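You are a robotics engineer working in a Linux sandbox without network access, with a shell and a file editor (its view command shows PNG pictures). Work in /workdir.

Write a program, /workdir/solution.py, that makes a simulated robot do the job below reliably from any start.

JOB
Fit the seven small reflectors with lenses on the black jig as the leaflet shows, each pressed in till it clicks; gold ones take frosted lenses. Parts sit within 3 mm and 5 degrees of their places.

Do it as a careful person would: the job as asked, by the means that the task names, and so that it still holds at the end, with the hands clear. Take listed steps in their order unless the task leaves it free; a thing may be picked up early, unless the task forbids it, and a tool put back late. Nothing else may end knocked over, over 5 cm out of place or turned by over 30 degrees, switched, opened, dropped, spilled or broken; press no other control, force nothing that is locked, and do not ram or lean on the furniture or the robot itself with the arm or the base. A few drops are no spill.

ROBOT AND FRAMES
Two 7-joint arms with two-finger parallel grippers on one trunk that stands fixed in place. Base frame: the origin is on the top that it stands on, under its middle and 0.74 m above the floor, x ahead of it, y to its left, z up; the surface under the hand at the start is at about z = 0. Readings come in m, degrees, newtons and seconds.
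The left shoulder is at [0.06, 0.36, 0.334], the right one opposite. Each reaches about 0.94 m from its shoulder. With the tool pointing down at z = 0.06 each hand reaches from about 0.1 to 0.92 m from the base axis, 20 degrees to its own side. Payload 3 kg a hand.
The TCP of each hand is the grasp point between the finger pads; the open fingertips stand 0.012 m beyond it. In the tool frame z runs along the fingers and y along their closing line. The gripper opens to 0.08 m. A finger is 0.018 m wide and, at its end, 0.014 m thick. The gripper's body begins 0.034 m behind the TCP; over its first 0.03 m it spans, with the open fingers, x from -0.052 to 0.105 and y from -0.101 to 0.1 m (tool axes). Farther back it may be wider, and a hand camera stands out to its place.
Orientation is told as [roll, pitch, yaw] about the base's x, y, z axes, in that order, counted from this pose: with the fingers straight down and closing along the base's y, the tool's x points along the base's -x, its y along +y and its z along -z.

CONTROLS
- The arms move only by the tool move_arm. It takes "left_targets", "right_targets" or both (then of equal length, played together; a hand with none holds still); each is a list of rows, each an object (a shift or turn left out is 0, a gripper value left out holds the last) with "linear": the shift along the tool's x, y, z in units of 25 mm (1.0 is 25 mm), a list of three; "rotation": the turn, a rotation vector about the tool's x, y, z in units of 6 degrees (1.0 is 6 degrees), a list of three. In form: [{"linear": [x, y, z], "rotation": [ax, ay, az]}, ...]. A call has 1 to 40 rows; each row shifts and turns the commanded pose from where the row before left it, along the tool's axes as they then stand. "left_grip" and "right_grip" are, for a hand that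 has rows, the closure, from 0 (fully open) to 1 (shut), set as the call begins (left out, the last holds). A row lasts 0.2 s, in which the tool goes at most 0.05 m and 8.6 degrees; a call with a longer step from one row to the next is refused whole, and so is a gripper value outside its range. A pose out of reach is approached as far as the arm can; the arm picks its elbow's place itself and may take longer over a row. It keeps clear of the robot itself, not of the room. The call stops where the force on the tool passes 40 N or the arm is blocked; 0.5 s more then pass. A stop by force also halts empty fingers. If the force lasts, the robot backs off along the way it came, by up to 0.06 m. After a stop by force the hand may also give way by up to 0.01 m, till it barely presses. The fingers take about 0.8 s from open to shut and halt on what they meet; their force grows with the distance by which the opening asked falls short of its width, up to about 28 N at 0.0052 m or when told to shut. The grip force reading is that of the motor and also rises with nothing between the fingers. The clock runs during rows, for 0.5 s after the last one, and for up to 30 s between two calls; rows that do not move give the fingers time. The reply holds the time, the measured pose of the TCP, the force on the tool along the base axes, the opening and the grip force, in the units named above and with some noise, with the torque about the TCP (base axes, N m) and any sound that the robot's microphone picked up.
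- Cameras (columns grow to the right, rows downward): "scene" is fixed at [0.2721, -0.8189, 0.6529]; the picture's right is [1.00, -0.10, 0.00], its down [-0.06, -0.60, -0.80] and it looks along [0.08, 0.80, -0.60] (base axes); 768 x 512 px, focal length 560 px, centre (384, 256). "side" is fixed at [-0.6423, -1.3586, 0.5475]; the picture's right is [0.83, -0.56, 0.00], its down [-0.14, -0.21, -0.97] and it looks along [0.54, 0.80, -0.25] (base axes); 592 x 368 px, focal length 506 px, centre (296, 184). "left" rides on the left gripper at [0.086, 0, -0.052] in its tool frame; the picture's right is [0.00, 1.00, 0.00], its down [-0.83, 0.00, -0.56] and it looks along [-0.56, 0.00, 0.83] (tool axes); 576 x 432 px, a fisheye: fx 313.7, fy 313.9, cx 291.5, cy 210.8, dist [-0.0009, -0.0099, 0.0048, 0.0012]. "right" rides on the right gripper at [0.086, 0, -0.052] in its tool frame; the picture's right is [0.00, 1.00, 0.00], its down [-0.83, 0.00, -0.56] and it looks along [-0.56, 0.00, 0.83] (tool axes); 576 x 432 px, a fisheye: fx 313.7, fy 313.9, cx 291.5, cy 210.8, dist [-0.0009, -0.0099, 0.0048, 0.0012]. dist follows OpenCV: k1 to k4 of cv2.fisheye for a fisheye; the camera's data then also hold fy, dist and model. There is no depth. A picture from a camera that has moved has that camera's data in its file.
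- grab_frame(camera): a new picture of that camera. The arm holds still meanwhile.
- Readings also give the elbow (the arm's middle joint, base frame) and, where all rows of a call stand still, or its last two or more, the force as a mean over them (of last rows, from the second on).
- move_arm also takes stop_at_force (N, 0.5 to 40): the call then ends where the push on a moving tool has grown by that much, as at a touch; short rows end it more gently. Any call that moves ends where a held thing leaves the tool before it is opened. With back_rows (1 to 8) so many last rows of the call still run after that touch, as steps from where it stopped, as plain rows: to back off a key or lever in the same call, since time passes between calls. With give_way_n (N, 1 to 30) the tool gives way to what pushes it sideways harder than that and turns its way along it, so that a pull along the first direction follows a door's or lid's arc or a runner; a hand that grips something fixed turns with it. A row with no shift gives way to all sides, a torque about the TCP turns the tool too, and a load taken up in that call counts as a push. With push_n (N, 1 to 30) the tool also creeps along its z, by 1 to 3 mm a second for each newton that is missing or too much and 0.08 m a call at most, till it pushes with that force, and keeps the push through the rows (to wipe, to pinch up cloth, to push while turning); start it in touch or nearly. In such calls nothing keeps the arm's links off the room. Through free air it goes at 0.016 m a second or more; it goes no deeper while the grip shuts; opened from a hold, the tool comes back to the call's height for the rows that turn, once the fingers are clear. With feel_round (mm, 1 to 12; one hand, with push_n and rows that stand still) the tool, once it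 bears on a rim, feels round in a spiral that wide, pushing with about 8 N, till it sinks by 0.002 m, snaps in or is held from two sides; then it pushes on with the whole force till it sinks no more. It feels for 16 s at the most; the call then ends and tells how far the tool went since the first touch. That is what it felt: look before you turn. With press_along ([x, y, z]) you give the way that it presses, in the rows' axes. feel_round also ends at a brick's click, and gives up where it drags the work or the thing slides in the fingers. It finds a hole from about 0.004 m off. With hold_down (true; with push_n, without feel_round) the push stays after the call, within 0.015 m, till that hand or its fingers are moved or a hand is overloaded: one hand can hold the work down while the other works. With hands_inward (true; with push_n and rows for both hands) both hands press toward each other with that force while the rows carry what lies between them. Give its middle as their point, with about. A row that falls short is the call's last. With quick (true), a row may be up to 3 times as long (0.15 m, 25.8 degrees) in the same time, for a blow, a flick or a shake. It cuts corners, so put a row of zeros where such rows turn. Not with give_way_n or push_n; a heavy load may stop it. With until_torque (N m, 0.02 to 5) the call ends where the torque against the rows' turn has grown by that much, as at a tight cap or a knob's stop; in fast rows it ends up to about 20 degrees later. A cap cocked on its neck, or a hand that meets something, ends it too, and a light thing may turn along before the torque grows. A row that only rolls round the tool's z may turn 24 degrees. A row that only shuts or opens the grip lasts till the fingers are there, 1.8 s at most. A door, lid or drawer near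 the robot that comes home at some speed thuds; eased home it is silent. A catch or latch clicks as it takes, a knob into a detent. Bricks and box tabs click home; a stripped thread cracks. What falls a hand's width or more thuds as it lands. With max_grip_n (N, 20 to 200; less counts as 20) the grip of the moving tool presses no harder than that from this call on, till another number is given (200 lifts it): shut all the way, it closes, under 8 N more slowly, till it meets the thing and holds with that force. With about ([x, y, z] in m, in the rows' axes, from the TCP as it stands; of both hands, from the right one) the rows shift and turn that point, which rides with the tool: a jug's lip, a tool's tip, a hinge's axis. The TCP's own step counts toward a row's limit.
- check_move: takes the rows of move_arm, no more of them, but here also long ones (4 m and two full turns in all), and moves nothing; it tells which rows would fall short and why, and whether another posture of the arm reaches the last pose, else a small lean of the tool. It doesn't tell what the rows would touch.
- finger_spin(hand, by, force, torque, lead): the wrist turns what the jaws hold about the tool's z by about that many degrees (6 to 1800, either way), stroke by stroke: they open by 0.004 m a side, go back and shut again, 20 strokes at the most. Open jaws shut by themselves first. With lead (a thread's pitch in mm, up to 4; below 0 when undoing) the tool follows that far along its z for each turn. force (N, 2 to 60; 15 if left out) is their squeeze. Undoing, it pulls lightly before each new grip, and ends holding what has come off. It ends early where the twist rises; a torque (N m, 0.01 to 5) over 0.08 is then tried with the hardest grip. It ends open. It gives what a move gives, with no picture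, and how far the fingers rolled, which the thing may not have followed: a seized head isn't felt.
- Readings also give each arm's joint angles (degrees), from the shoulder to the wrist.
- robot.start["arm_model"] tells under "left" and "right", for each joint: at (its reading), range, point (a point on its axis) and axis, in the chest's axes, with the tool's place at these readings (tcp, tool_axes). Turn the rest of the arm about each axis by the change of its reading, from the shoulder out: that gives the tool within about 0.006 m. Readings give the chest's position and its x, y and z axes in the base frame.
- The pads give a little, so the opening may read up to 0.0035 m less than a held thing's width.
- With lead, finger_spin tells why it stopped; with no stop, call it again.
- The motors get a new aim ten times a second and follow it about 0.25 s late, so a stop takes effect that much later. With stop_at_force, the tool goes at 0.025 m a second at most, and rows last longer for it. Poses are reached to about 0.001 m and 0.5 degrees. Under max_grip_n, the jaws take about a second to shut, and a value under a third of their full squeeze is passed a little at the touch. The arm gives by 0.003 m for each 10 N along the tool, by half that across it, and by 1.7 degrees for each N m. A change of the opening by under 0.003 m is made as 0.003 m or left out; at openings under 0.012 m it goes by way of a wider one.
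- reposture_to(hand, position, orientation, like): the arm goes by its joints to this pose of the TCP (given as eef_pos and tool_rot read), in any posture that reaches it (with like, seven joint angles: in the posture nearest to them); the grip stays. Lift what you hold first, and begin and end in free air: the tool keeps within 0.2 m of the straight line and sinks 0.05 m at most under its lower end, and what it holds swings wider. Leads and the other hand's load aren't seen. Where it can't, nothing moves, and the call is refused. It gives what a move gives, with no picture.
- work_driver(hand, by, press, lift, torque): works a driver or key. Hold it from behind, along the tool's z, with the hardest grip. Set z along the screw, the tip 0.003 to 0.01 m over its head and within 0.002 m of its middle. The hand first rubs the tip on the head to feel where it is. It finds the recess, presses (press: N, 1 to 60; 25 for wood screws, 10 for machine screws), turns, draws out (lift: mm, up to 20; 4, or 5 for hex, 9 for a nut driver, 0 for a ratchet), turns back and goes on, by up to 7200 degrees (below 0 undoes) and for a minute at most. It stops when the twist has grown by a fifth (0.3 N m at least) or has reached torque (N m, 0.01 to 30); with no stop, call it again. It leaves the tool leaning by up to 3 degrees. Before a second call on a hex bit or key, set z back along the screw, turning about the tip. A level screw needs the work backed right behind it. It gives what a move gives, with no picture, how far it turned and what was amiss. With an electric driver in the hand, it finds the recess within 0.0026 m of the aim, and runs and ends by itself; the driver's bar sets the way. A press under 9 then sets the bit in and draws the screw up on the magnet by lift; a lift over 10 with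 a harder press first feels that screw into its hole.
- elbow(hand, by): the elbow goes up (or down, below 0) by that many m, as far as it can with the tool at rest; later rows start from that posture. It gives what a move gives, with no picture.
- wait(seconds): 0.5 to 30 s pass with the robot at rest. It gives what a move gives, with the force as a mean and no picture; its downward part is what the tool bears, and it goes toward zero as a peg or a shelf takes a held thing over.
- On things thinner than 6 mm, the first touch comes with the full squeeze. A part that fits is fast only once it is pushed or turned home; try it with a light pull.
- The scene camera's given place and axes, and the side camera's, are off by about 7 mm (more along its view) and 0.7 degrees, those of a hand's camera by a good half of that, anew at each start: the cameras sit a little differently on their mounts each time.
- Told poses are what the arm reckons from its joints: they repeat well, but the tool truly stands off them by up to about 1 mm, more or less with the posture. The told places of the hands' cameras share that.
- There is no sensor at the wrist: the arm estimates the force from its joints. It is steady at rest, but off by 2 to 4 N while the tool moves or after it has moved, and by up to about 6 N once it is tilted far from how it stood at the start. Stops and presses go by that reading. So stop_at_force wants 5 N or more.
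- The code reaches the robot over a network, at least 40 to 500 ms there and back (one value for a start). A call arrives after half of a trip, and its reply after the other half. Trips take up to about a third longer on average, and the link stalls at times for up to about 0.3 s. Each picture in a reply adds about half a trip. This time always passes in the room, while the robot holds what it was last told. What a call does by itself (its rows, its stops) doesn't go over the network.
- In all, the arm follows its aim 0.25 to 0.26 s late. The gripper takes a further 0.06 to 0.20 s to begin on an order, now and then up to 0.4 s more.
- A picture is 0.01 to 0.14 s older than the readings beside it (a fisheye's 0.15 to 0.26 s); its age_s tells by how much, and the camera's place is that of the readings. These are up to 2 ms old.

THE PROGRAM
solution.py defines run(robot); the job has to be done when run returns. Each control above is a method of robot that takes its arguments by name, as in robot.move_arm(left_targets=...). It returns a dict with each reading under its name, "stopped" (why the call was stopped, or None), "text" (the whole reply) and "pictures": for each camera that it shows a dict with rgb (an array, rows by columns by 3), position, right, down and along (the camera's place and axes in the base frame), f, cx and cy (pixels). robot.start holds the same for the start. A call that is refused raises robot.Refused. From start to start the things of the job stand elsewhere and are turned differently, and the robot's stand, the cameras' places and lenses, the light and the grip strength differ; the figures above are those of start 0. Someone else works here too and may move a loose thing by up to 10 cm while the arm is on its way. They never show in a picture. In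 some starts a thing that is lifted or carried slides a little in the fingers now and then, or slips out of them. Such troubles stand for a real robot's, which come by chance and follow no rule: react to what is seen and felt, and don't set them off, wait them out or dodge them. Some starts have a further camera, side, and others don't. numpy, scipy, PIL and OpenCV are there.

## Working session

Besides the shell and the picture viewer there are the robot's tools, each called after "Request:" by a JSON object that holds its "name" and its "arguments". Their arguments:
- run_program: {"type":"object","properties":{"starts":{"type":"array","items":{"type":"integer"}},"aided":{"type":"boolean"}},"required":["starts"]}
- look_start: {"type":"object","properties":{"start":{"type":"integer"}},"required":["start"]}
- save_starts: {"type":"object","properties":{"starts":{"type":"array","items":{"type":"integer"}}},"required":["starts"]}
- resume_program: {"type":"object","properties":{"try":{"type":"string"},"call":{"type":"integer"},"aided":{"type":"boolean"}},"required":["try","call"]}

Start 0 reads:
clock: 0.0
left_eef_pos: [0.5514, 0.2477, 0.2951]
left_tool_rot: [0.0, 0.0, -0.1]
left_contact_force: [0.0, 0.0, 0.0]
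left_wrist_torque: [0.0, 0.0, 0.0]
left_opening: 0.08
left_grip_force: 0.1
left_joint angles: [7.9, -5.0, 5.0, 130.2, 0.5, 54.8, 12.4]
left_elbow: [0.113, 0.345, 0.6559]
right_eef_pos: [0.6078, -0.1698, 0.2835]
right_tool_rot: [-0.1, 0.0, 0.0]
right_contact_force: [0.0, 0.0, 0.0]
right_wrist_torque: [0.0, 0.0, 0.0]
right_opening: 0.08
right_grip_force: 0.1
right_joint angles: [13.4, 8.3, 5.9, 115.5, -1.1, 56.3, 19.9]
right_elbow: [0.1809, -0.322, 0.635]
chest position: [-0.0, -0.0001, 0.3342]
chest axes: [[1.0, 0.0, 0.0], [0.0, 1.0, 0.0], [0.0, 0.0, 1.0]]
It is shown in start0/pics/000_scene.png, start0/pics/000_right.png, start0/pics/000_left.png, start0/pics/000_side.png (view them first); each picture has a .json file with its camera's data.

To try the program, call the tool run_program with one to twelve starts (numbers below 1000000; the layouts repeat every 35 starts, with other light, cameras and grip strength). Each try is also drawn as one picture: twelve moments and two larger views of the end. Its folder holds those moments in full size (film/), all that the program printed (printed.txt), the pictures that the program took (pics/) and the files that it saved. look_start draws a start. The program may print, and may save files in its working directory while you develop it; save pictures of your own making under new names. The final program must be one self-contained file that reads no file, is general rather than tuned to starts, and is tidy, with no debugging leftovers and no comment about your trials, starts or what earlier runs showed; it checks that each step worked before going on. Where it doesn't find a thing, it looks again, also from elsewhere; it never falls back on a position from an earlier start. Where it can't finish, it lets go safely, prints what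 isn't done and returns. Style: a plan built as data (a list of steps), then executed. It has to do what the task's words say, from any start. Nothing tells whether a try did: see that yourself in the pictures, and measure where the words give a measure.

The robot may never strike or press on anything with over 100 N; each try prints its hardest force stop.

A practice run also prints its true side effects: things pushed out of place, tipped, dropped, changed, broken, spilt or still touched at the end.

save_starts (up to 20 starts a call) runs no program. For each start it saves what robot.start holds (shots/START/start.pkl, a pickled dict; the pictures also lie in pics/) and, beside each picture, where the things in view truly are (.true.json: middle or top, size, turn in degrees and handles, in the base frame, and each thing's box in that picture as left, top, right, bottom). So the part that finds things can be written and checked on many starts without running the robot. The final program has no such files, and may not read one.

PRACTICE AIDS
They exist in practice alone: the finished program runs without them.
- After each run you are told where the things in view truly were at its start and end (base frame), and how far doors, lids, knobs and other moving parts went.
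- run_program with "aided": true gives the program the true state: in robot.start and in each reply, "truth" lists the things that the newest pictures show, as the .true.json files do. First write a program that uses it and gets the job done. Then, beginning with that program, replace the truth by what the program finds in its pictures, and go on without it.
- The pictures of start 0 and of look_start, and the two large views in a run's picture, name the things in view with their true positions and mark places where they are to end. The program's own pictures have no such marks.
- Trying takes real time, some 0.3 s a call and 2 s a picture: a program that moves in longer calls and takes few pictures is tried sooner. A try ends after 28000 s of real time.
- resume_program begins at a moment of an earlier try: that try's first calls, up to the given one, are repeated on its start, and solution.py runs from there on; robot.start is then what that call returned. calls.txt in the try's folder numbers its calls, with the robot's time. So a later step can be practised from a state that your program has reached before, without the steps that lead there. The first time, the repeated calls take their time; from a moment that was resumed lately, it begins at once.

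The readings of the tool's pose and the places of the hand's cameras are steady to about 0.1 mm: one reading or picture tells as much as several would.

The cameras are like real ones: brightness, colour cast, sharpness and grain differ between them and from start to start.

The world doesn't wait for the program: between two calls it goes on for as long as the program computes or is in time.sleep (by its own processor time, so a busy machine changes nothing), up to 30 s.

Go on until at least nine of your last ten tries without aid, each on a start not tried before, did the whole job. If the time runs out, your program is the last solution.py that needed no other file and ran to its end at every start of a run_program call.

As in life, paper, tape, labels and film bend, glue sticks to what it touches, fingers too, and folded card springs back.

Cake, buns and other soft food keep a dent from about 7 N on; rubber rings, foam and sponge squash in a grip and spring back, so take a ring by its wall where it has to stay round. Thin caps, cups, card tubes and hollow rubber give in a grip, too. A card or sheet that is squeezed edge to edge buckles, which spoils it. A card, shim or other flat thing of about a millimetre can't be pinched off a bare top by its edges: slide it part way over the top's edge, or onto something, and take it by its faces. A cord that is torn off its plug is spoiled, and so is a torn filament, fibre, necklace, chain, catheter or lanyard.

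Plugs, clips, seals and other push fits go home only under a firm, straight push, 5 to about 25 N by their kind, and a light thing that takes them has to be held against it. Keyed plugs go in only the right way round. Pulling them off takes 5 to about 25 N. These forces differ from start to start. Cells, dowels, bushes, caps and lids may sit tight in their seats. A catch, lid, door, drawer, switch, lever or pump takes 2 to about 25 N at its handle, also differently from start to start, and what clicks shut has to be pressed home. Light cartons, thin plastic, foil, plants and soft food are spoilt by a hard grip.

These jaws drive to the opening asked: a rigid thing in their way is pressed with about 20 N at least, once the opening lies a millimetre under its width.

```bash
cd /workdir; ls -laR . | head -50; cat start0/pics/*.json; nproc; free -g
```

```text
.:
total 16
drwxr-xr-x  4 agent agent 4096 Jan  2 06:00 .
drwxr-xr-x 22 root  root  4096 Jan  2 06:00 ..
drwxr-xr-x  2 agent agent 4096 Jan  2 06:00 pics
drwxr-xr-x  3 agent agent 4096 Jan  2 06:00 start0

./pics:
total 8
drwxr-xr-x 2 agent agent 4096 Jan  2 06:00 .
drwxr-xr-x 4 agent agent 4096 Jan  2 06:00 ..

./start0:
total 12
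drwxr-xr-x 3 agent agent 4096 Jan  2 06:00 .
drwxr-xr-x 4 agent agent 4096 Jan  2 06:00 ..
drwxr-xr-x 2 agent agent 4096 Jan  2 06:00 pics

./start0/pics:
total 1540
drwxr-xr-x 2 agent agent   4096 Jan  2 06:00 .
drwxr-xr-x 3 agent agent   4096 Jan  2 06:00 ..
-rw-r--r-- 1 agent agent    272 Jan  1  1970 000_left.json
-rw-r--r-- 1 agent agent 287326 Jan  1  1970 000_left.png
-rw-r--r-- 1 agent agent    275 Jan  1  1970 000_right.json
-rw-r--r-- 1 agent agent 360687 Jan  1  1970 000_right.png
-rw-r--r-- 1 agent agent    199 Jan  1  1970 000_scene.json
-rw-r--r-- 1 agent agent 552813 Jan  1  1970 000_scene.png
-rw-r--r-- 1 agent agent    200 Jan  1  1970 000_side.json
-rw-r--r-- 1 agent agent 341764 Jan  1  1970 000_side.png
{"position": [0.4643, 0.249, 0.3475], "right": [0.0029, 1.0, 0.0013], "down": [0.8275, -0.0031, 0.5613], "along": [0.5613, -0.0005, -0.8275], "f": 313.7, "cx": 291.5, "cy": 210.8, "fy": 313.9, "dist": [-0.0009, -0.0099, 0.0048, 0.0012], "model": "fisheye", "age_s": 0.247}{"position": [0.5214, -0.1699, 0.3354], "right": [0.0006, 1.0, -0.0001], "down": [0.8275, -0.0004, 0.5614], "along": [0.5614, -0.0004, -0.8275], "f": 313.7, "cx": 291.5, "cy": 210.8, "fy": 313.9, "dist": [-0.0009, -0.0099, 0.0048, 0.0012], "model": "fisheye", "age_s": 0.223}{"position": [0.2721, -0.8189, 0.6529], "right": [0.9954, -0.0958, 0.0], "down": [-0.0574, -0.5968, -0.8004], "along": [0.0767, 0.7967, -0.5995], "f": 559.7, "cx": 384.0, "cy": 256.0, "age_s": 0.047}{"position": [-0.6423, -1.3586, 0.5475], "right": [0.8293, -0.5588, 0.0], "down": [-0.1407, -0.2088, -0.9678], "along": [0.5408, 0.8025, -0.2518], "f": 505.5, "cx": 296.0, "cy": 184.0, "age_s": 0.026}2
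               total        used        free      shared  buff/cache   available
Mem:               3           0           3           0           0           3
Swap:              0           0           0
```

View /workdir/start0/pics/000_scene.png

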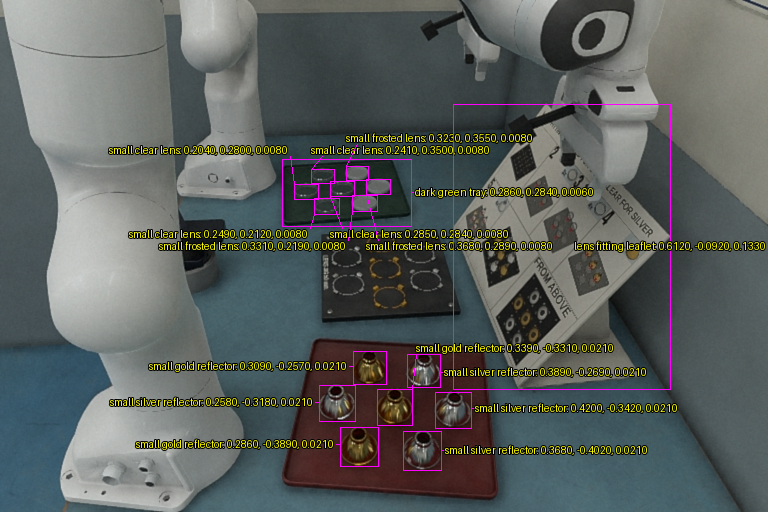

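View /workdir/start0/pics/000_right.png

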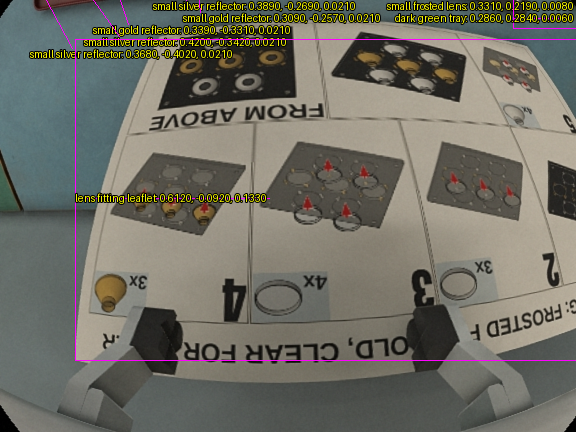

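View /workdir/start0/pics/000_left.png

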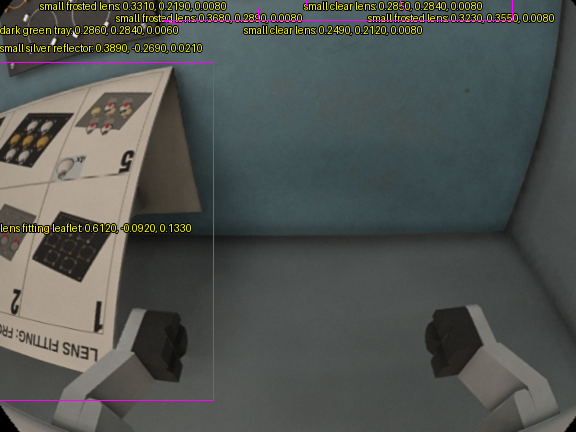

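View /workdir/start0/pics/000_side.png

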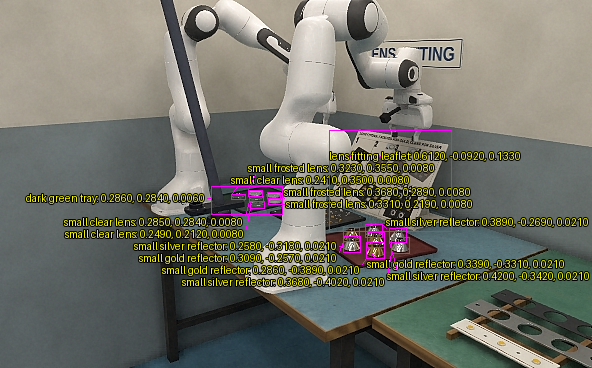

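Request:
{"name": "save_starts", "arguments": {"starts": [0,1,2,3,4,5,6,7,8,9,10,11,12,13,14,15,16,17,18,19]}}

```text
shots/0: start.pkl, pics/000_scene.true.json, pics/000_right.true.json, pics/000_left.true.json, pics/000_side.true.json
shots/1: start.pkl, pics/000_scene.true.json, pics/000_right.true.json, pics/000_left.true.json, pics/000_side.true.json
shots/2: start.pkl, pics/000_scene.true.json, pics/000_right.true.json, pics/000_left.true.json, pics/000_side.true.json
shots/3: start.pkl, pics/000_scene.true.json, pics/000_right.true.json, pics/000_left.true.json, pics/000_side.true.json
shots/4: start.pkl, pics/000_scene.true.json, pics/000_right.true.json, pics/000_left.true.json, pics/000_side.true.json
shots/5: start.pkl, pics/000_scene.true.json, pics/000_right.true.json, pics/000_left.true.json, pics/000_side.true.json
shots/6: start.pkl, pics/000_scene.true.json, pics/000_right.true.json, pics/000_left.true.json, pics/000_side.true.json
shots/7: start.pkl, pics/000_scene.true.json, pics/000_right.true.json, pics/000_left.true.json, pics/000_side.true.json
shots/8: start.pkl, pics/000_scene.true.json, pics/000_right.true.json, pics/000_left.true.json, pics/000_side.true.json
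shots/9: start.pkl, pics/000_scene.true.json, pics/000_right.true.json, pics/000_left.true.json, pics/000_side.true.json
shots/10: start.pkl, pics/000_scene.true.json, pics/000_right.true.json, pics/000_left.true.json, pics/000_side.true.json
shots/11: start.pkl, pics/000_scene.true.json, pics/000_right.true.json, pics/000_left.true.json, pics/000_side.true.json
shots/12: start.pkl, pics/000_scene.true.json, pics/000_right.true.json, pics/000_left.true.json, pics/000_side.true.json
shots/13: start.pkl, pics/000_scene.true.json, pics/000_right.true.json, pics/000_left.true.json, pics/000_side.true.json
shots/14: start.pkl, pics/000_scene.true.json, pics/000_right.true.json, pics/000_left.true.json, pics/000_side.true.json
shots/15: start.pkl, pics/000_scene.true.json, pics/000_right.true.json, pics/000_left.true.json, pics/000_side.true.json
shots/16: start.pkl, pics/000_scene.true.json, pics/000_right.true.json, pics/000_left.true.json, pics/000_side.true.json
shots/17: start.pkl, pics/000_scene.true.json, pics/000_right.true.json, pics/000_left.true.json, pics/000_side.true.json
shots/18: start.pkl, pics/000_scene.true.json, pics/000_right.true.json, pics/000_left.true.json, pics/000_side.true.json
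shots/19: start.pkl, pics/000_scene.true.json, pics/000_right.true.json, pics/000_left.true.json, pics/000_side.true.json
```

```bash
cd /workdir; ls -la shots/0 shots/0/pics; cat shots/0/pics/000_scene.true.json; python3 -c "
import pickle
s=pickle.load(open('shots/0/start.pkl','rb'))
for k,v in s.items():
    if k!='pictures': print(k,':',v)
for k,v in s['pictures'].items(): print(k,{a:(b if a!='rgb' else b.shape) for a,b in v.items()})
"; python3 -c "import cv2,scipy,numpy,sys;print(cv2.__version__,scipy.__version__,numpy.__version__,sys.version)"; pip list 2>/dev/null
```

```text
shots/0:
total 3268
drwxr-xr-x  3 agent agent    4096 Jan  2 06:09 .
drwxr-xr-x 22 agent agent    4096 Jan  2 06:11 ..
drwxr-xr-x  2 agent agent    4096 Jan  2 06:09 pics
-rw-r--r--  1 agent agent 3331422 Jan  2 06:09 start.pkl

shots/0/pics:
total 1540
drwxr-xr-x 2 agent agent   4096 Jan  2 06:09 .
drwxr-xr-x 3 agent agent   4096 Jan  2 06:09 ..
-rw-r--r-- 1 agent agent    272 Jan  1  1970 000_left.json
-rw-r--r-- 1 agent agent 287586 Jan  1  1970 000_left.png
-rw-r--r-- 1 agent agent   2682 Jan  1  1970 000_left.true.json
-rw-r--r-- 1 agent agent    275 Jan  1  1970 000_right.json
-rw-r--r-- 1 agent agent 359285 Jan  1  1970 000_right.png
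-rw-r--r-- 1 agent agent   2678 Jan  1  1970 000_right.true.json
-rw-r--r-- 1 agent agent    199 Jan  1  1970 000_scene.json
-rw-r--r-- 1 agent agent 548142 Jan  1  1970 000_scene.png
-rw-r--r-- 1 agent agent   2911 Jan  1  1970 000_scene.true.json
-rw-r--r-- 1 agent agent    200 Jan  1  1970 000_side.json
-rw-r--r-- 1 agent agent 334651 Jan  1  1970 000_side.png
-rw-r--r-- 1 agent agent   2882 Jan  1  1970 000_side.true.json
{"time_s": 0.0, "things": [{"name": "small clear lens", "centre": [0.241, 0.35, 0.008], "size": [0.055, 0.055, 0.008], "yaw": -86.0, "tilt": 0, "foot_top_z": [0.004, 0.012], "box": [311, 169, 334, 183]}, {"name": "small clear lens", "centre": [0.285, 0.284, 0.008], "size": [0.055, 0.055, 0.008], "yaw": -86.0, "tilt": 0, "foot_top_z": [0.004, 0.012], "box": [330, 181, 354, 196]}, {"name": "small frosted lens", "centre": [0.323, 0.355, 0.008], "size": [0.055, 0.055, 0.008], "yaw": -86.0, "tilt": 0, "foot_top_z": [0.004, 0.012], "box": [346, 166, 368, 180]}, {"name": "small frosted lens", "centre": [0.368, 0.289, 0.008], "size": [0.055, 0.055, 0.008], "yaw": -86.0, "tilt": 0, "foot_top_z": [0.004, 0.012], "box": [366, 179, 390, 194]}, {"name": "small frosted lens", "centre": [0.331, 0.219, 0.008], "size": [0.055, 0.055, 0.008], "yaw": -86.0, "tilt": 0, "foot_top_z": [0.004, 0.012], "box": [352, 195, 377, 211]}, {"name": "small clear lens", "centre": [0.204, 0.28, 0.008], "size": [0.055, 0.055, 0.008], "yaw": -86.0, "tilt": 0, "foot_top_z": [0.004, 0.012], "box": [294, 184, 318, 199]}, {"name": "small clear lens", "centre": [0.249, 0.212, 0.008], "size": [0.055, 0.055, 0.008], "yaw": -86.0, "tilt": 0, "foot_top_z": [0.004, 0.012], "box": [314, 198, 339, 214]}, {"name": "small silver reflector", "centre": [0.389, -0.269, 0.021], "size": [0.05, 0.048, 0.034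], "yaw": -99.0, "tilt": 0, "foot_top_z": [0.004, 0.038], "box": [407, 354, 440, 387]}, {"name": "small silver reflector", "centre": [0.258, -0.318, 0.021], "size": [0.05, 0.048, 0.034], "yaw": -99.0, "tilt": 0, "foot_top_z": [0.004, 0.038], "box": [319, 385, 355, 421]}, {"name": "small gold reflector", "centre": [0.309, -0.257, 0.021], "size": [0.05, 0.048, 0.034], "yaw": -99.0, "tilt": 0, "foot_top_z": [0.004, 0.038], "box": [353, 351, 386, 384]}, {"name": "small gold reflector", "centre": [0.339, -0.331, 0.021], "size": [0.05, 0.048, 0.034], "yaw": -99.0, "tilt": 0, "foot_top_z": [0.004, 0.038], "box": [377, 389, 412, 425]}, {"name": "small gold reflector", "centre": [0.286, -0.389, 0.021], "size": [0.05, 0.048, 0.034], "yaw": -99.0, "tilt": 0, "foot_top_z": [0.004, 0.038], "box": [340, 427, 378, 466]}, {"name": "small silver reflector", "centre": [0.42, -0.342, 0.021], "size": [0.05, 0.048, 0.034], "yaw": -99.0, "tilt": 0, "foot_top_z": [0.004, 0.038], "box": [435, 392, 471, 428]}, {"name": "small silver reflector", "centre": [0.368, -0.402, 0.021], "size": [0.05, 0.048, 0.034], "yaw": -99.0, "tilt": 0, "foot_top_z": [0.004, 0.038], "box": [403, 431, 441, 470]}, {"name": "lens fitting leaflet", "centre": [0.612, -0.092, 0.133], "size": [0.42, 0.193, 0.265], "yaw": -88.0, "tilt": 0, "foot_top_z": [0.0, 0.265], "box": [453, 104, 670, 389]}, {"name": "dark green tray", "centre": [0.286, 0.284, 0.006], "size": [0.25, 0.27, 0.012], "yaw": -86.0, "tilt": 0, "foot_top_z": [0.0, 0.012], "box": [282, 159, 411, 226]}]}stopped : None
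text : clock: 0.0
left_eef_pos: [0.5514, 0.2477, 0.2951]
left_tool_rot: [0.0, 0.0, -0.1]
left_contact_force: [0.0, 0.0, 0.0]
left_wrist_torque: [0.0, 0.0, 0.0]
left_opening: 0.08
left_grip_force: 0.1
left_joint angles: [7.9, -5.0, 5.0, 130.2, 0.5, 54.8, 12.4]
left_elbow: [0.113, 0.345, 0.6559]
right_eef_pos: [0.6078, -0.1698, 0.2835]
right_tool_rot: [-0.1, 0.0, 0.0]
right_contact_force: [0.0, 0.0, 0.0]
right_wrist_torque: [0.0, 0.0, 0.0]
right_opening: 0.08
right_grip_force: 0.1
right_joint angles: [13.4, 8.3, 5.9, 115.5, -1.1, 56.3, 19.9]
right_elbow: [0.1809, -0.322, 0.635]
chest position: [-0.0, -0.0001, 0.3342]
chest axes: [[1.0, 0.0, 0.0], [0.0, 1.0, 0.0], [0.0, 0.0, 1.0]]
clock : 0.0
left_eef_pos : [0.5514, 0.2477, 0.2951]
left_tool_rot : [0.0, 0.0, -0.1]
left_contact_force : [0.0, 0.0, 0.0]
left_wrist_torque : [0.0, 0.0, 0.0]
left_opening : 0.08
left_grip_force : 0.1
left_joint angles : [7.9, -5.0, 5.0, 130.2, 0.5, 54.8, 12.4]
left_elbow : [0.113, 0.345, 0.6559]
right_eef_pos : [0.6078, -0.1698, 0.2835]
right_tool_rot : [-0.1, 0.0, 0.0]
right_contact_force : [0.0, 0.0, 0.0]
right_wrist_torque : [0.0, 0.0, 0.0]
right_opening : 0.08
right_grip_force : 0.1
right_joint angles : [13.4, 8.3, 5.9, 115.5, -1.1, 56.3, 19.9]
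right_elbow : [0.1809, -0.322, 0.635]
chest position : [-0.0, -0.0001, 0.3342]
chest axes : [[1.0, 0.0, 0.0], [0.0, 1.0, 0.0], [0.0, 0.0, 1.0]]
arm_model : {'left': {'at': [7.86, -4.99, 4.96, 130.17, 0.5, 54.83, 12.39], 'range': [[-164.0, 164.0], [-99.0, 99.0], [-164.0, 164.0], [6.0, 174.0], [-164.0, 164.0], [-33.0, 179.0], [-209.0, 119.0]], 'point': [[0.06, 0.36, 0.0], [0.06, 0.36, 0.0], [0.0328, 0.3638, 0.3148], [0.1129, 0.3455, 0.322], [0.4655, 0.2666, 0.1681], [0.4655, 0.2666, 0.1681], [0.5514, 0.2476, 0.061]], 'axis': [[0.0, 0.0, -1.0], [0.1368, 0.9906, 0.0], [0.0861, -0.0119, -0.9962], [0.2215, 0.9751, 0.0075], [-0.7979, 0.1768, 0.5763], [0.2167, 0.9762, 0.0004], [0.0004, -0.0005, 1.0]], 'slides': [False, False, False, False, False, False, False], 'tcp': [0.5514, 0.2476, -0.039], 'tool_axes': [[-1.0, 0.0022, 0.0004], [0.0022, 1.0, 0.0005], [-0.0004, 0.0005, -1.0]]}, 'right': {'at': [13.44, 8.28, 5.93, 115.47, -1.07, 56.35, 19.91], 'range': [[-164.0, 164.0], [-99.0, 99.0], [-164.0, 164.0], [6.0, 174.0], [-164.0, 164.0], [-33.0, 179.0], [-209.0, 119.0]], 'point': [[0.06, -0.36, 0.0], [0.06, -0.36, 0.0], [0.1042, -0.3494, 0.3127], [0.1812, -0.3223, 0.3009], [0.5252, -0.1995, 0.1565], [0.5252, -0.1995, 0.1565], [0.6079, -0.1696, 0.0494]], 'axis': [[0.0, 0.0, 1.0], [-0.2325, 0.9726, 0.0], [0.14, 0.0335, 0.9896], [-0.3306, 0.9436, 0.0149], [0.7824, 0.2829, -0.5548], [-0.3405, 0.9403, -0.0007], [-0.0005, -0.0009, -1.0]], 'slides': [False, False, False, False, False, False, False], 'tcp': [0.6079, -0.1697, -0.0506], 'tool_axes': [[-1.0, 0.0001, 0.0005], [0.0001, 1.0, -0.0009], [-0.0005, -0.0009, -1.0]]}}
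scene {'position': array([ 0.2721, -0.8189,  0.6529]), 'right': array([ 0.9954, -0.0958,  0.    ]), 'down': array([-0.0574, -0.5968, -0.8004]), 'along': array([ 0.0767,  0.7967, -0.5995]), 'f': 559.7, 'cx': 384.0, 'cy': 256.0, 'age_s': 0.047, 'rgb': (512, 768, 3)}
right {'position': array([ 0.5214, -0.1699,  0.3354]), 'right': array([ 6.e-04,  1.e+00, -1.e-04]), 'down': array([ 8.275e-01, -4.000e-04,  5.614e-01]), 'along': array([ 5.614e-01, -4.000e-04, -8.275e-01]), 'f': 313.7, 'cx': 291.5, 'cy': 210.8, 'fy': 313.9, 'dist': array([-0.0009, -0.0099,  0.0048,  0.0012]), 'model': 'fisheye', 'age_s': 0.223, 'rgb': (432, 576, 3)}
left {'position': array([0.4643, 0.249 , 0.3475]), 'right': array([0.0029, 1.    , 0.0013]), 'down': array([ 0.8275, -0.0031,  0.5613]), 'along': array([ 5.613e-01, -5.000e-04, -8.275e-01]), 'f': 313.7, 'cx': 291.5, 'cy': 210.8, 'fy': 313.9, 'dist': array([-0.0009, -0.0099,  0.0048,  0.0012]), 'model': 'fisheye', 'age_s': 0.247, 'rgb': (432, 576, 3)}
side {'position': array([-0.6423, -1.3586,  0.5475]), 'right': array([ 0.8293, -0.5588,  0.    ]), 'down': array([-0.1407, -0.2088, -0.9678]), 'along': array([ 0.5408,  0.8025, -0.2518]), 'f': 505.5, 'cx': 296.0, 'cy': 184.0, 'age_s': 0.026, 'rgb': (368, 592, 3)}
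4.12.0 1.16.1 2.3.5 3.13.15 (main, Aug  5 2026, 12:25:43) [GCC 15.3.0]
```

Request:
{"name": "save_starts", "arguments": {"starts": [20,21,22,23,24,25,26,27,28,29,30,31,32,33,34]}}

```text
shots/20: start.pkl, pics/000_scene.true.json, pics/000_right.true.json, pics/000_left.true.json, pics/000_side.true.json
shots/21: start.pkl, pics/000_scene.true.json, pics/000_right.true.json, pics/000_left.true.json, pics/000_side.true.json
shots/22: start.pkl, pics/000_scene.true.json, pics/000_right.true.json, pics/000_left.true.json, pics/000_side.true.json
shots/23: start.pkl, pics/000_scene.true.json, pics/000_right.true.json, pics/000_left.true.json, pics/000_side.true.json
shots/24: start.pkl, pics/000_scene.true.json, pics/000_right.true.json, pics/000_left.true.json, pics/000_side.true.json
shots/25: start.pkl, pics/000_scene.true.json, pics/000_right.true.json, pics/000_left.true.json, pics/000_side.true.json
shots/26: start.pkl, pics/000_scene.true.json, pics/000_right.true.json, pics/000_left.true.json, pics/000_side.true.json
shots/27: start.pkl, pics/000_scene.true.json, pics/000_right.true.json, pics/000_left.true.json, pics/000_side.true.json
shots/28: start.pkl, pics/000_scene.true.json, pics/000_right.true.json, pics/000_left.true.json, pics/000_side.true.json
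shots/29: start.pkl, pics/000_scene.true.json, pics/000_right.true.json, pics/000_left.true.json, pics/000_side.true.json
shots/30: start.pkl, pics/000_scene.true.json, pics/000_right.true.json, pics/000_left.true.json, pics/000_side.true.json
shots/31: start.pkl, pics/000_scene.true.json, pics/000_right.true.json, pics/000_left.true.json, pics/000_side.true.json
shots/32: start.pkl, pics/000_scene.true.json, pics/000_right.true.json, pics/000_left.true.json, pics/000_side.true.json
shots/33: start.pkl, pics/000_scene.true.json, pics/000_right.true.json, pics/000_left.true.json, pics/000_side.true.json
shots/34: start.pkl, pics/000_scene.true.json, pics/000_right.true.json, pics/000_left.true.json, pics/000_side.true.json
```

```bash
cd /workdir; mkdir -p v; cat > mont.py <<'E'
import cv2,numpy as np,sys
def mont(ims,cols,sc=1.0):
    ims=[cv2.resize(i,None,fx=sc,fy=sc,interpolation=cv2.INTER_AREA if sc<1 else cv2.INTER_CUBIC) for i in ims]
    h=max(i.shape[0] for i in ims);w=max(i.shape[1] for i in ims)
    rows=(len(ims)+cols-1)//cols
    o=np.zeros((rows*h,cols*w,3),np.uint8)
    for k,i in enumerate(ims):
        if i.ndim==2:i=cv2.cvtColor(i,cv2.COLOR_GRAY2BGR)
        o[k//cols*h:k//cols*h+i.shape[0],k%cols*w:k%cols*w+i.shape[1]]=i
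    return o
E
python3 -c "
from mont import *
for b in range(3):
    ims=[]
    for s in range(b*12,min(35,b*12+12)):
        i=cv2.imread(f'shots/{s}/pics/000_scene.png');cv2.putText(i,str(s),(10,40),0,1.5,(0,255,255),3);ims.append(i)
    cv2.imwrite(f'v/m{b}.png',mont(ims,3,0.7))
"
python3 -c "
import json,pickle,numpy as np
for s in range(35):
    st=pickle.load(open(f'shots/{s}/start.pkl','rb'))
    T={}
    for c in st['pictures']:
        for t in json.load(open(f'shots/{s}/pics/000_{c}.true.json'))['things']:
            T[(t['name'],tuple(t['centre']))]=t
    T=list(T.values())
    L=[t for t in T if 'lens' in t['name'] and 'leaf' not in t['name']];R=[t for t in T if 'reflector' in t['name']]
    print(s,list(st['pictures']),st['pictures']['scene']['position'],st['left_eef_pos'],st['right_eef_pos'])
    print('   L',len(L),sum('frost' in t['name'] for t in L),np.mean([t['centre'] for t in L],0).round(3),L[0]['size'],L[0]['yaw'],' R',len(R),sum('gold' in t['name'] for t in R),np.mean([t['centre'] for t in R],0).round(3),R[0]['size'],R[0]['yaw'],[(t['name'],t['centre'],t['size'],t['yaw']) for t in T if t not in L and t not in R])
"
```

```text
0 ['scene', 'right', 'left', 'side'] [ 0.2721 -0.8189  0.6529] [0.5514, 0.2477, 0.2951] [0.6078, -0.1698, 0.2835]
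   L 7 3 [0.286 0.284 0.008] [0.055, 0.055, 0.008] -86.0  R 7 3 [ 0.338 -0.33   0.021] [0.05, 0.048, 0.034] -99.0 [('lens fitting leaflet', [0.612, -0.092, 0.133], [0.42, 0.193, 0.265], -88.0), ('dark green tray', [0.286, 0.284, 0.006], [0.25, 0.27, 0.012], -86.0)]
1 ['scene', 'right', 'left', 'side'] [-0.0888 -0.2013  0.915 ] [0.356, 0.4471, 0.338] [0.5749, 0.0896, 0.341]
   L 7 3 [0.298 0.476 0.008] [0.055, 0.055, 0.008] -82.0  R 7 3 [ 0.262 -0.111  0.021] [0.05, 0.048, 0.034] -116.0 [('lens fitting leaflet', [0.624, 0.132, 0.133], [0.42, 0.193, 0.265], -89.0), ('dark green tray', [0.298, 0.476, 0.006], [0.25, 0.27, 0.012], -82.0)]
2 ['scene', 'right', 'left', 'side'] [ 0.3479 -0.642   0.885 ] [0.5014, 0.171, 0.2791] [0.6181, -0.2439, 0.3458]
   L 7 3 [0.293 0.238 0.008] [0.055, 0.055, 0.008] -92.0  R 7 3 [ 0.31  -0.348  0.021] [0.05, 0.048, 0.034] -87.0 [('lens fitting leaflet', [0.62, -0.055, 0.133], [0.42, 0.193, 0.265], -89.0), ('dark green tray', [0.294, 0.238, 0.006], [0.25, 0.27, 0.012], -92.0)]
3 ['scene', 'right', 'left', 'side'] [ 0.0803 -0.7497  0.6487] [0.4968, 0.4524, 0.2581] [0.5206, -0.0906, 0.3298]
   L 7 3 [0.316 0.338 0.008] [0.055, 0.055, 0.008] -78.0  R 7 3 [ 0.288 -0.277  0.021] [0.05, 0.048, 0.034] -76.0 [('lens fitting leaflet', [0.627, 0.032, 0.133], [0.42, 0.193, 0.265], -92.0), ('dark green tray', [0.317, 0.337, 0.006], [0.25, 0.27, 0.012], -78.0)]
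4 ['scene', 'right', 'left', 'side'] [ 0.4873 -0.4805  0.7038] [0.4112, 0.5316, 0.2618] [0.4845, 0.0251, 0.3115]
   L 7 3 [0.326 0.477 0.008] [0.055, 0.055, 0.008] -75.0  R 7 3 [ 0.225 -0.112  0.021] [0.05, 0.048, 0.034] -98.0 [('dark green tray', [0.326, 0.477, 0.006], [0.25, 0.27, 0.012], -75.0), ('lens fitting leaflet', [0.611, 0.174, 0.133], [0.42, 0.193, 0.265], -88.0)]
5 ['scene', 'right', 'left', 'side'] [-0.0968 -0.0143  0.8841] [0.6145, 0.2214, 0.2513] [0.5102, -0.2935, 0.2571]
   L 7 3 [0.291 0.206 0.008] [0.055, 0.055, 0.008] -81.0  R 7 3 [ 0.354 -0.352  0.021] [0.05, 0.048, 0.034] -89.0 [('lens fitting leaflet', [0.613, -0.084, 0.133], [0.42, 0.193, 0.265], -92.0), ('maroon tray', [0.354, -0.353, 0.006], [0.25, 0.27, 0.012], -89.0)]
6 ['scene', 'right', 'left', 'side'] [ 0.4219 -0.6773  0.7352] [0.5531, 0.2885, 0.2525] [0.555, -0.0717, 0.3449]
   L 7 3 [0.331 0.302 0.008] [0.055, 0.055, 0.008] -80.0  R 7 3 [ 0.344 -0.291  0.021] [0.05, 0.048, 0.034] -89.0 [('lens fitting leaflet', [0.621, -0.061, 0.133], [0.42, 0.193, 0.265], -92.0), ('dark green tray', [0.332, 0.301, 0.006], [0.25, 0.27, 0.012], -80.0)]
7 ['scene', 'right', 'left', 'side'] [ 0.1821 -0.6089  0.6573] [0.3992, 0.523, 0.2684] [0.5538, 0.08, 0.2764]
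   L 7 3 [0.35  0.395 0.008] [0.055, 0.055, 0.008] -102.0  R 7 3 [ 0.253 -0.189  0.021] [0.05, 0.048, 0.034] -89.0 [('lens fitting leaflet', [0.629, 0.043, 0.133], [0.42, 0.193, 0.265], -89.0), ('dark green tray', [0.351, 0.394, 0.006], [0.25, 0.27, 0.012], -102.0)]
8 ['scene', 'right', 'left', 'side'] [ 0.0899 -0.7247  0.6806] [0.5658, 0.3016, 0.2874] [0.6097, -0.1286, 0.3062]
   L 7 3 [0.384 0.296 0.008] [0.055, 0.055, 0.008] -86.0  R 7 3 [ 0.327 -0.326  0.021] [0.05, 0.048, 0.034] -96.0 [('lens fitting leaflet', [0.613, -0.067, 0.133], [0.42, 0.193, 0.265], -92.0), ('dark green tray', [0.385, 0.295, 0.006], [0.25, 0.27, 0.012], -86.0)]
9 ['scene', 'right', 'left', 'side'] [ 0.3666 -0.8794  1.0658] [0.5218, 0.4235, 0.2929] [0.5779, -0.0558, 0.2709]
   L 7 3 [0.33  0.326 0.008] [0.055, 0.055, 0.008] -78.0  R 7 3 [ 0.336 -0.292  0.021] [0.05, 0.048, 0.034] -83.0 [('lens fitting leaflet', [0.616, 0.061, 0.133], [0.42, 0.193, 0.265], -89.0), ('dark green tray', [0.331, 0.326, 0.006], [0.25, 0.27, 0.012], -78.0)]
10 ['scene', 'right', 'left', 'side'] [ 0.1653 -1.0031  0.7828] [0.4623, 0.4881, 0.3067] [0.5723, 0.0052, 0.2469]
   L 7 3 [0.351 0.394 0.008] [0.055, 0.055, 0.008] -85.0  R 7 3 [ 0.294 -0.232  0.021] [0.05, 0.048, 0.034] -93.0 [('lens fitting leaflet', [0.627, 0.131, 0.133], [0.42, 0.193, 0.265], -90.0), ('dark green tray', [0.351, 0.393, 0.006], [0.25, 0.27, 0.012], -85.0)]
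11 ['scene', 'right', 'left', 'side'] [-0.049  -0.2859  0.883 ] [0.3118, 0.4227, 0.327] [0.5895, 0.0422, 0.2962]
   L 7 3 [0.32  0.503 0.008] [0.055, 0.055, 0.008] -65.0  R 7 3 [ 0.28  -0.135  0.021] [0.05, 0.048, 0.034] -70.0 [('lens fitting leaflet', [0.619, 0.209, 0.133], [0.42, 0.193, 0.265], -90.0), ('dark green tray', [0.32, 0.503, 0.006], [0.25, 0.27, 0.012], -65.0)]
12 ['scene', 'right', 'left', 'side'] [-0.1163 -0.3156  0.8048] [0.4249, 0.5203, 0.2984] [0.5567, 0.0637, 0.3116]
   L 7 3 [0.326 0.497 0.008] [0.055, 0.055, 0.008] -70.0  R 7 3 [ 0.263 -0.122  0.021] [0.05, 0.048, 0.034] -89.0 [('lens fitting leaflet', [0.63, 0.156, 0.133], [0.42, 0.193, 0.265], -91.0), ('dark green tray', [0.327, 0.496, 0.006], [0.25, 0.27, 0.012], -70.0)]
13 ['scene', 'right', 'left', 'side'] [-0.0084 -0.2422  0.8864] [0.3799, 0.5535, 0.3304] [0.5364, 0.0319, 0.3078]
   L 7 3 [0.308 0.482 0.008] [0.055, 0.055, 0.008] -73.0  R 7 3 [ 0.246 -0.085  0.021] [0.05, 0.048, 0.034] -108.0 [('lens fitting leaflet', [0.624, 0.168, 0.133], [0.42, 0.193, 0.265], -90.0), ('dark green tray', [0.308, 0.482, 0.006], [0.25, 0.27, 0.012], -73.0)]
14 ['scene', 'right', 'left', 'side'] [ 0.1328 -0.6984  0.766 ] [0.4583, 0.3327, 0.3113] [0.5104, -0.1778, 0.2528]
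   L 7 3 [0.292 0.296 0.008] [0.055, 0.055, 0.008] -94.0  R 7 3 [ 0.322 -0.323  0.021] [0.05, 0.048, 0.034] -98.0 [('lens fitting leaflet', [0.62, -0.075, 0.133], [0.42, 0.193, 0.265], -91.0), ('maroon tray', [0.322, -0.324, 0.006], [0.25, 0.27, 0.012], -98.0)]
15 ['scene', 'right', 'left', 'side'] [ 0.2618 -0.6093  0.7587] [0.3962, 0.4322, 0.2663] [0.4845, 0.0157, 0.2729]
   L 7 3 [0.291 0.39  0.008] [0.055, 0.055, 0.008] -105.0  R 7 3 [ 0.34  -0.23   0.021] [0.05, 0.048, 0.034] -91.0 [('lens fitting leaflet', [0.617, 0.097, 0.133], [0.42, 0.193, 0.265], -89.0), ('dark green tray', [0.291, 0.39, 0.006], [0.25, 0.27, 0.012], -105.0)]
16 ['scene', 'right', 'left', 'side'] [ 0.2165 -1.0606  0.838 ] [0.5663, 0.3615, 0.239] [0.6141, -0.2112, 0.3378]
   L 7 3 [0.31  0.296 0.008] [0.055, 0.055, 0.008] -63.0  R 7 3 [ 0.307 -0.302  0.021] [0.05, 0.048, 0.034] -100.0 [('lens fitting leaflet', [0.619, 0.002, 0.133], [0.42, 0.193, 0.265], -90.0), ('dark green tray', [0.311, 0.296, 0.006], [0.25, 0.27, 0.012], -63.0)]
17 ['scene', 'right', 'left', 'side'] [ 0.5517 -0.7418  0.7102] [0.5138, 0.3488, 0.342] [0.629, -0.1115, 0.3471]
   L 7 3 [0.316 0.286 0.008] [0.055, 0.055, 0.008] -98.0  R 7 3 [ 0.33  -0.314  0.021] [0.05, 0.048, 0.034] -104.0 [('lens fitting leaflet', [0.616, -0.02, 0.133], [0.42, 0.193, 0.265], -92.0), ('dark green tray', [0.316, 0.286, 0.006], [0.25, 0.27, 0.012], -98.0)]
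18 ['scene', 'right', 'left', 'side'] [ 0.2622 -0.7372  0.6906] [0.5102, 0.3854, 0.3018] [0.6127, -0.1122, 0.2599]
   L 7 3 [0.341 0.303 0.008] [0.055, 0.055, 0.008] -93.0  R 7 3 [ 0.415 -0.283  0.021] [0.05, 0.048, 0.034] -82.0 [('lens fitting leaflet', [0.609, 0.123, 0.133], [0.42, 0.193, 0.265], -90.0), ('dark green tray', [0.342, 0.302, 0.006], [0.25, 0.27, 0.012], -93.0)]
19 ['scene', 'right', 'left', 'side'] [ 0.4161 -0.5225  0.6736] [0.3727, 0.5582, 0.2851] [0.5574, 0.0519, 0.2848]
   L 7 3 [0.332 0.474 0.008] [0.055, 0.055, 0.008] -93.0  R 7 3 [ 0.252 -0.096  0.021] [0.05, 0.048, 0.034] -114.0 [('lens fitting leaflet', [0.611, 0.115, 0.133], [0.42, 0.193, 0.265], -88.0), ('dark green tray', [0.332, 0.474, 0.006], [0.25, 0.27, 0.012], -93.0)]
20 ['scene', 'right', 'left', 'side'] [ 0.4673 -0.738   0.7647] [0.5618, 0.391, 0.313] [0.5519, -0.1761, 0.3182]
   L 7 3 [0.3   0.287 0.008] [0.055, 0.055, 0.008] -76.0  R 7 3 [ 0.31  -0.322  0.021] [0.05, 0.048, 0.034] -87.0 [('lens fitting leaflet', [0.619, -0.009, 0.133], [0.42, 0.193, 0.265], -87.0), ('dark green tray', [0.301, 0.287, 0.006], [0.25, 0.27, 0.012], -76.0)]
21 ['scene', 'right', 'left', 'side'] [ 0.4875 -0.6144  0.6447] [0.3865, 0.4201, 0.2872] [0.6077, 0.0029, 0.3405]
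   L 7 3 [0.287 0.489 0.008] [0.055, 0.055, 0.008] -84.0  R 7 3 [ 0.278 -0.13   0.021] [0.05, 0.048, 0.034] -115.0 [('lens fitting leaflet', [0.618, 0.135, 0.133], [0.42, 0.193, 0.265], -90.0), ('dark green tray', [0.288, 0.489, 0.006], [0.25, 0.27, 0.012], -84.0)]
22 ['scene', 'right', 'left', 'side'] [ 0.3413 -0.6928  0.7664] [0.4528, 0.33, 0.3211] [0.5926, -0.1073, 0.2864]
   L 7 3 [0.293 0.317 0.008] [0.055, 0.055, 0.008] -93.0  R 7 3 [ 0.289 -0.291  0.021] [0.05, 0.048, 0.034] -90.0 [('lens fitting leaflet', [0.569, 0.008, 0.133], [0.42, 0.193, 0.265], -90.0), ('dark green tray', [0.293, 0.316, 0.006], [0.25, 0.27, 0.012], -93.0)]
23 ['scene', 'right', 'left', 'side'] [ 0.2502 -0.6818  0.7834] [0.4858, 0.2786, 0.2796] [0.4442, -0.195, 0.2426]
   L 7 3 [0.281 0.245 0.008] [0.055, 0.055, 0.008] -96.0  R 7 3 [ 0.276 -0.342  0.021] [0.05, 0.048, 0.034] -91.0 [('lens fitting leaflet', [0.573, -0.087, 0.133], [0.42, 0.193, 0.265], -89.0), ('maroon tray', [0.276, -0.343, 0.006], [0.25, 0.27, 0.012], -91.0)]
24 ['scene', 'right', 'left', 'side'] [ 0.2387 -0.719   0.7594] [0.4961, 0.2909, 0.2915] [0.6027, -0.1869, 0.3492]
   L 7 3 [0.284 0.25  0.008] [0.055, 0.055, 0.008] -82.0  R 7 3 [ 0.326 -0.298  0.021] [0.05, 0.048, 0.034] -95.0 [('lens fitting leaflet', [0.61, -0.037, 0.133], [0.42, 0.193, 0.265], -92.0), ('dark green tray', [0.285, 0.25, 0.006], [0.25, 0.27, 0.012], -82.0)]
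25 ['scene', 'right', 'left', 'side'] [ 0.3163 -0.6273  0.8684] [0.6127, 0.257, 0.3298] [0.5626, -0.1609, 0.3119]
   L 7 3 [0.321 0.269 0.008] [0.055, 0.055, 0.008] -101.0  R 7 3 [ 0.294 -0.335  0.021] [0.05, 0.048, 0.034] -100.0 [('lens fitting leaflet', [0.622, 0.036, 0.133], [0.42, 0.193, 0.265], -90.0), ('dark green tray', [0.321, 0.269, 0.006], [0.25, 0.27, 0.012], -101.0)]
26 ['scene', 'right', 'left', 'side'] [ 0.2504 -0.6493  0.8007] [0.4719, 0.3455, 0.2914] [0.5735, -0.1158, 0.3003]
   L 7 3 [0.322 0.291 0.008] [0.055, 0.055, 0.008] -109.0  R 7 3 [ 0.285 -0.307  0.021] [0.05, 0.048, 0.034] -96.0 [('lens fitting leaflet', [0.618, -0.059, 0.133], [0.42, 0.193, 0.265], -93.0), ('dark green tray', [0.323, 0.29, 0.006], [0.25, 0.27, 0.012], -109.0)]
27 ['scene', 'right', 'left', 'side'] [ 0.5814 -0.6431  0.8469] [0.5628, 0.3668, 0.269] [0.6597, -0.161, 0.3102]
   L 7 3 [0.301 0.3   0.008] [0.055, 0.055, 0.008] -81.0  R 7 3 [ 0.299 -0.335  0.021] [0.05, 0.048, 0.034] -97.0 [('lens fitting leaflet', [0.615, -0.086, 0.133], [0.42, 0.193, 0.265], -91.0), ('dark green tray', [0.301, 0.299, 0.006], [0.25, 0.27, 0.012], -81.0)]
28 ['scene', 'right', 'left', 'side'] [ 0.1092 -0.6726  0.7791] [0.526, 0.2969, 0.2403] [0.4883, -0.1791, 0.3203]
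   L 7 3 [0.346 0.295 0.008] [0.055, 0.055, 0.008] -93.0  R 7 3 [ 0.327 -0.332  0.021] [0.05, 0.048, 0.034] -76.0 [('dark green tray', [0.347, 0.295, 0.006], [0.25, 0.27, 0.012], -93.0), ('lens fitting leaflet', [0.62, -0.022, 0.133], [0.42, 0.193, 0.265], -88.0)]
29 ['scene', 'right', 'left', 'side'] [ 0.3169 -0.5649  0.8924] [0.6038, 0.3295, 0.2555] [0.5418, -0.169, 0.2871]
   L 7 3 [0.333 0.276 0.008] [0.055, 0.055, 0.008] -84.0  R 7 3 [ 0.312 -0.302  0.021] [0.05, 0.048, 0.034] -82.0 [('lens fitting leaflet', [0.616, -0.038, 0.133], [0.42, 0.193, 0.265], -89.0), ('dark green tray', [0.334, 0.276, 0.006], [0.25, 0.27, 0.012], -84.0)]
30 ['scene', 'right', 'left', 'side'] [-0.0957  0.0061  0.884 ] [0.3408, 0.4054, 0.3126] [0.5191, -0.0241, 0.2972]
   L 7 3 [0.348 0.364 0.008] [0.055, 0.055, 0.008] -98.0  R 7 3 [ 0.282 -0.206  0.021] [0.05, 0.048, 0.034] -104.0 [('lens fitting leaflet', [0.623, -0.023, 0.133], [0.42, 0.193, 0.265], -92.0), ('dark green tray', [0.348, 0.363, 0.006], [0.25, 0.27, 0.012], -98.0)]
31 ['scene', 'right', 'left', 'side'] [ 0.0781 -0.6845  0.7173] [0.5662, 0.3697, 0.2617] [0.6413, -0.2011, 0.2623]
   L 7 3 [0.371 0.286 0.008] [0.055, 0.055, 0.008] -89.0  R 7 3 [ 0.322 -0.314  0.021] [0.05, 0.048, 0.034] -88.0 [('lens fitting leaflet', [0.615, -0.132, 0.133], [0.42, 0.193, 0.265], -87.0), ('dark green tray', [0.371, 0.286, 0.006], [0.25, 0.27, 0.012], -89.0)]
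32 ['scene', 'right', 'left', 'side'] [ 0.2451 -0.7659  0.6564] [0.4799, 0.2878, 0.2697] [0.5088, -0.1462, 0.3425]
   L 7 3 [0.3   0.292 0.008] [0.055, 0.055, 0.008] -87.0  R 7 3 [ 0.311 -0.308  0.021] [0.05, 0.048, 0.034] -104.0 [('lens fitting leaflet', [0.608, -0.028, 0.133], [0.42, 0.193, 0.265], -89.0), ('dark green tray', [0.301, 0.292, 0.006], [0.25, 0.27, 0.012], -87.0)]
33 ['scene', 'right', 'left', 'side'] [-0.1549 -0.2404  0.8747] [0.0666, 0.6678, 0.3159] [0.5987, 0.0327, 0.2921]
   L 7 3 [0.29  0.485 0.008] [0.055, 0.055, 0.008] -71.0  R 7 3 [ 0.272 -0.094  0.021] [0.05, 0.048, 0.034] -110.0 [('lens fitting leaflet', [0.624, 0.18, 0.133], [0.42, 0.193, 0.265], -88.0), ('dark green tray', [0.29, 0.485, 0.006], [0.25, 0.27, 0.012], -71.0)]
34 ['scene', 'right', 'left', 'side'] [-0.1802 -0.244   0.841 ] [0.3716, 0.4125, 0.276] [0.5819, 0.01, 0.293]
   L 7 3 [0.286 0.463 0.008] [0.055, 0.055, 0.008] -78.0  R 7 3 [ 0.231 -0.113  0.021] [0.05, 0.048, 0.034] -97.0 [('dark green tray', [0.287, 0.463, 0.006], [0.25, 0.27, 0.012], -78.0), ('lens fitting leaflet', [0.613, 0.218, 0.133], [0.42, 0.193, 0.265], -93.0)]
```

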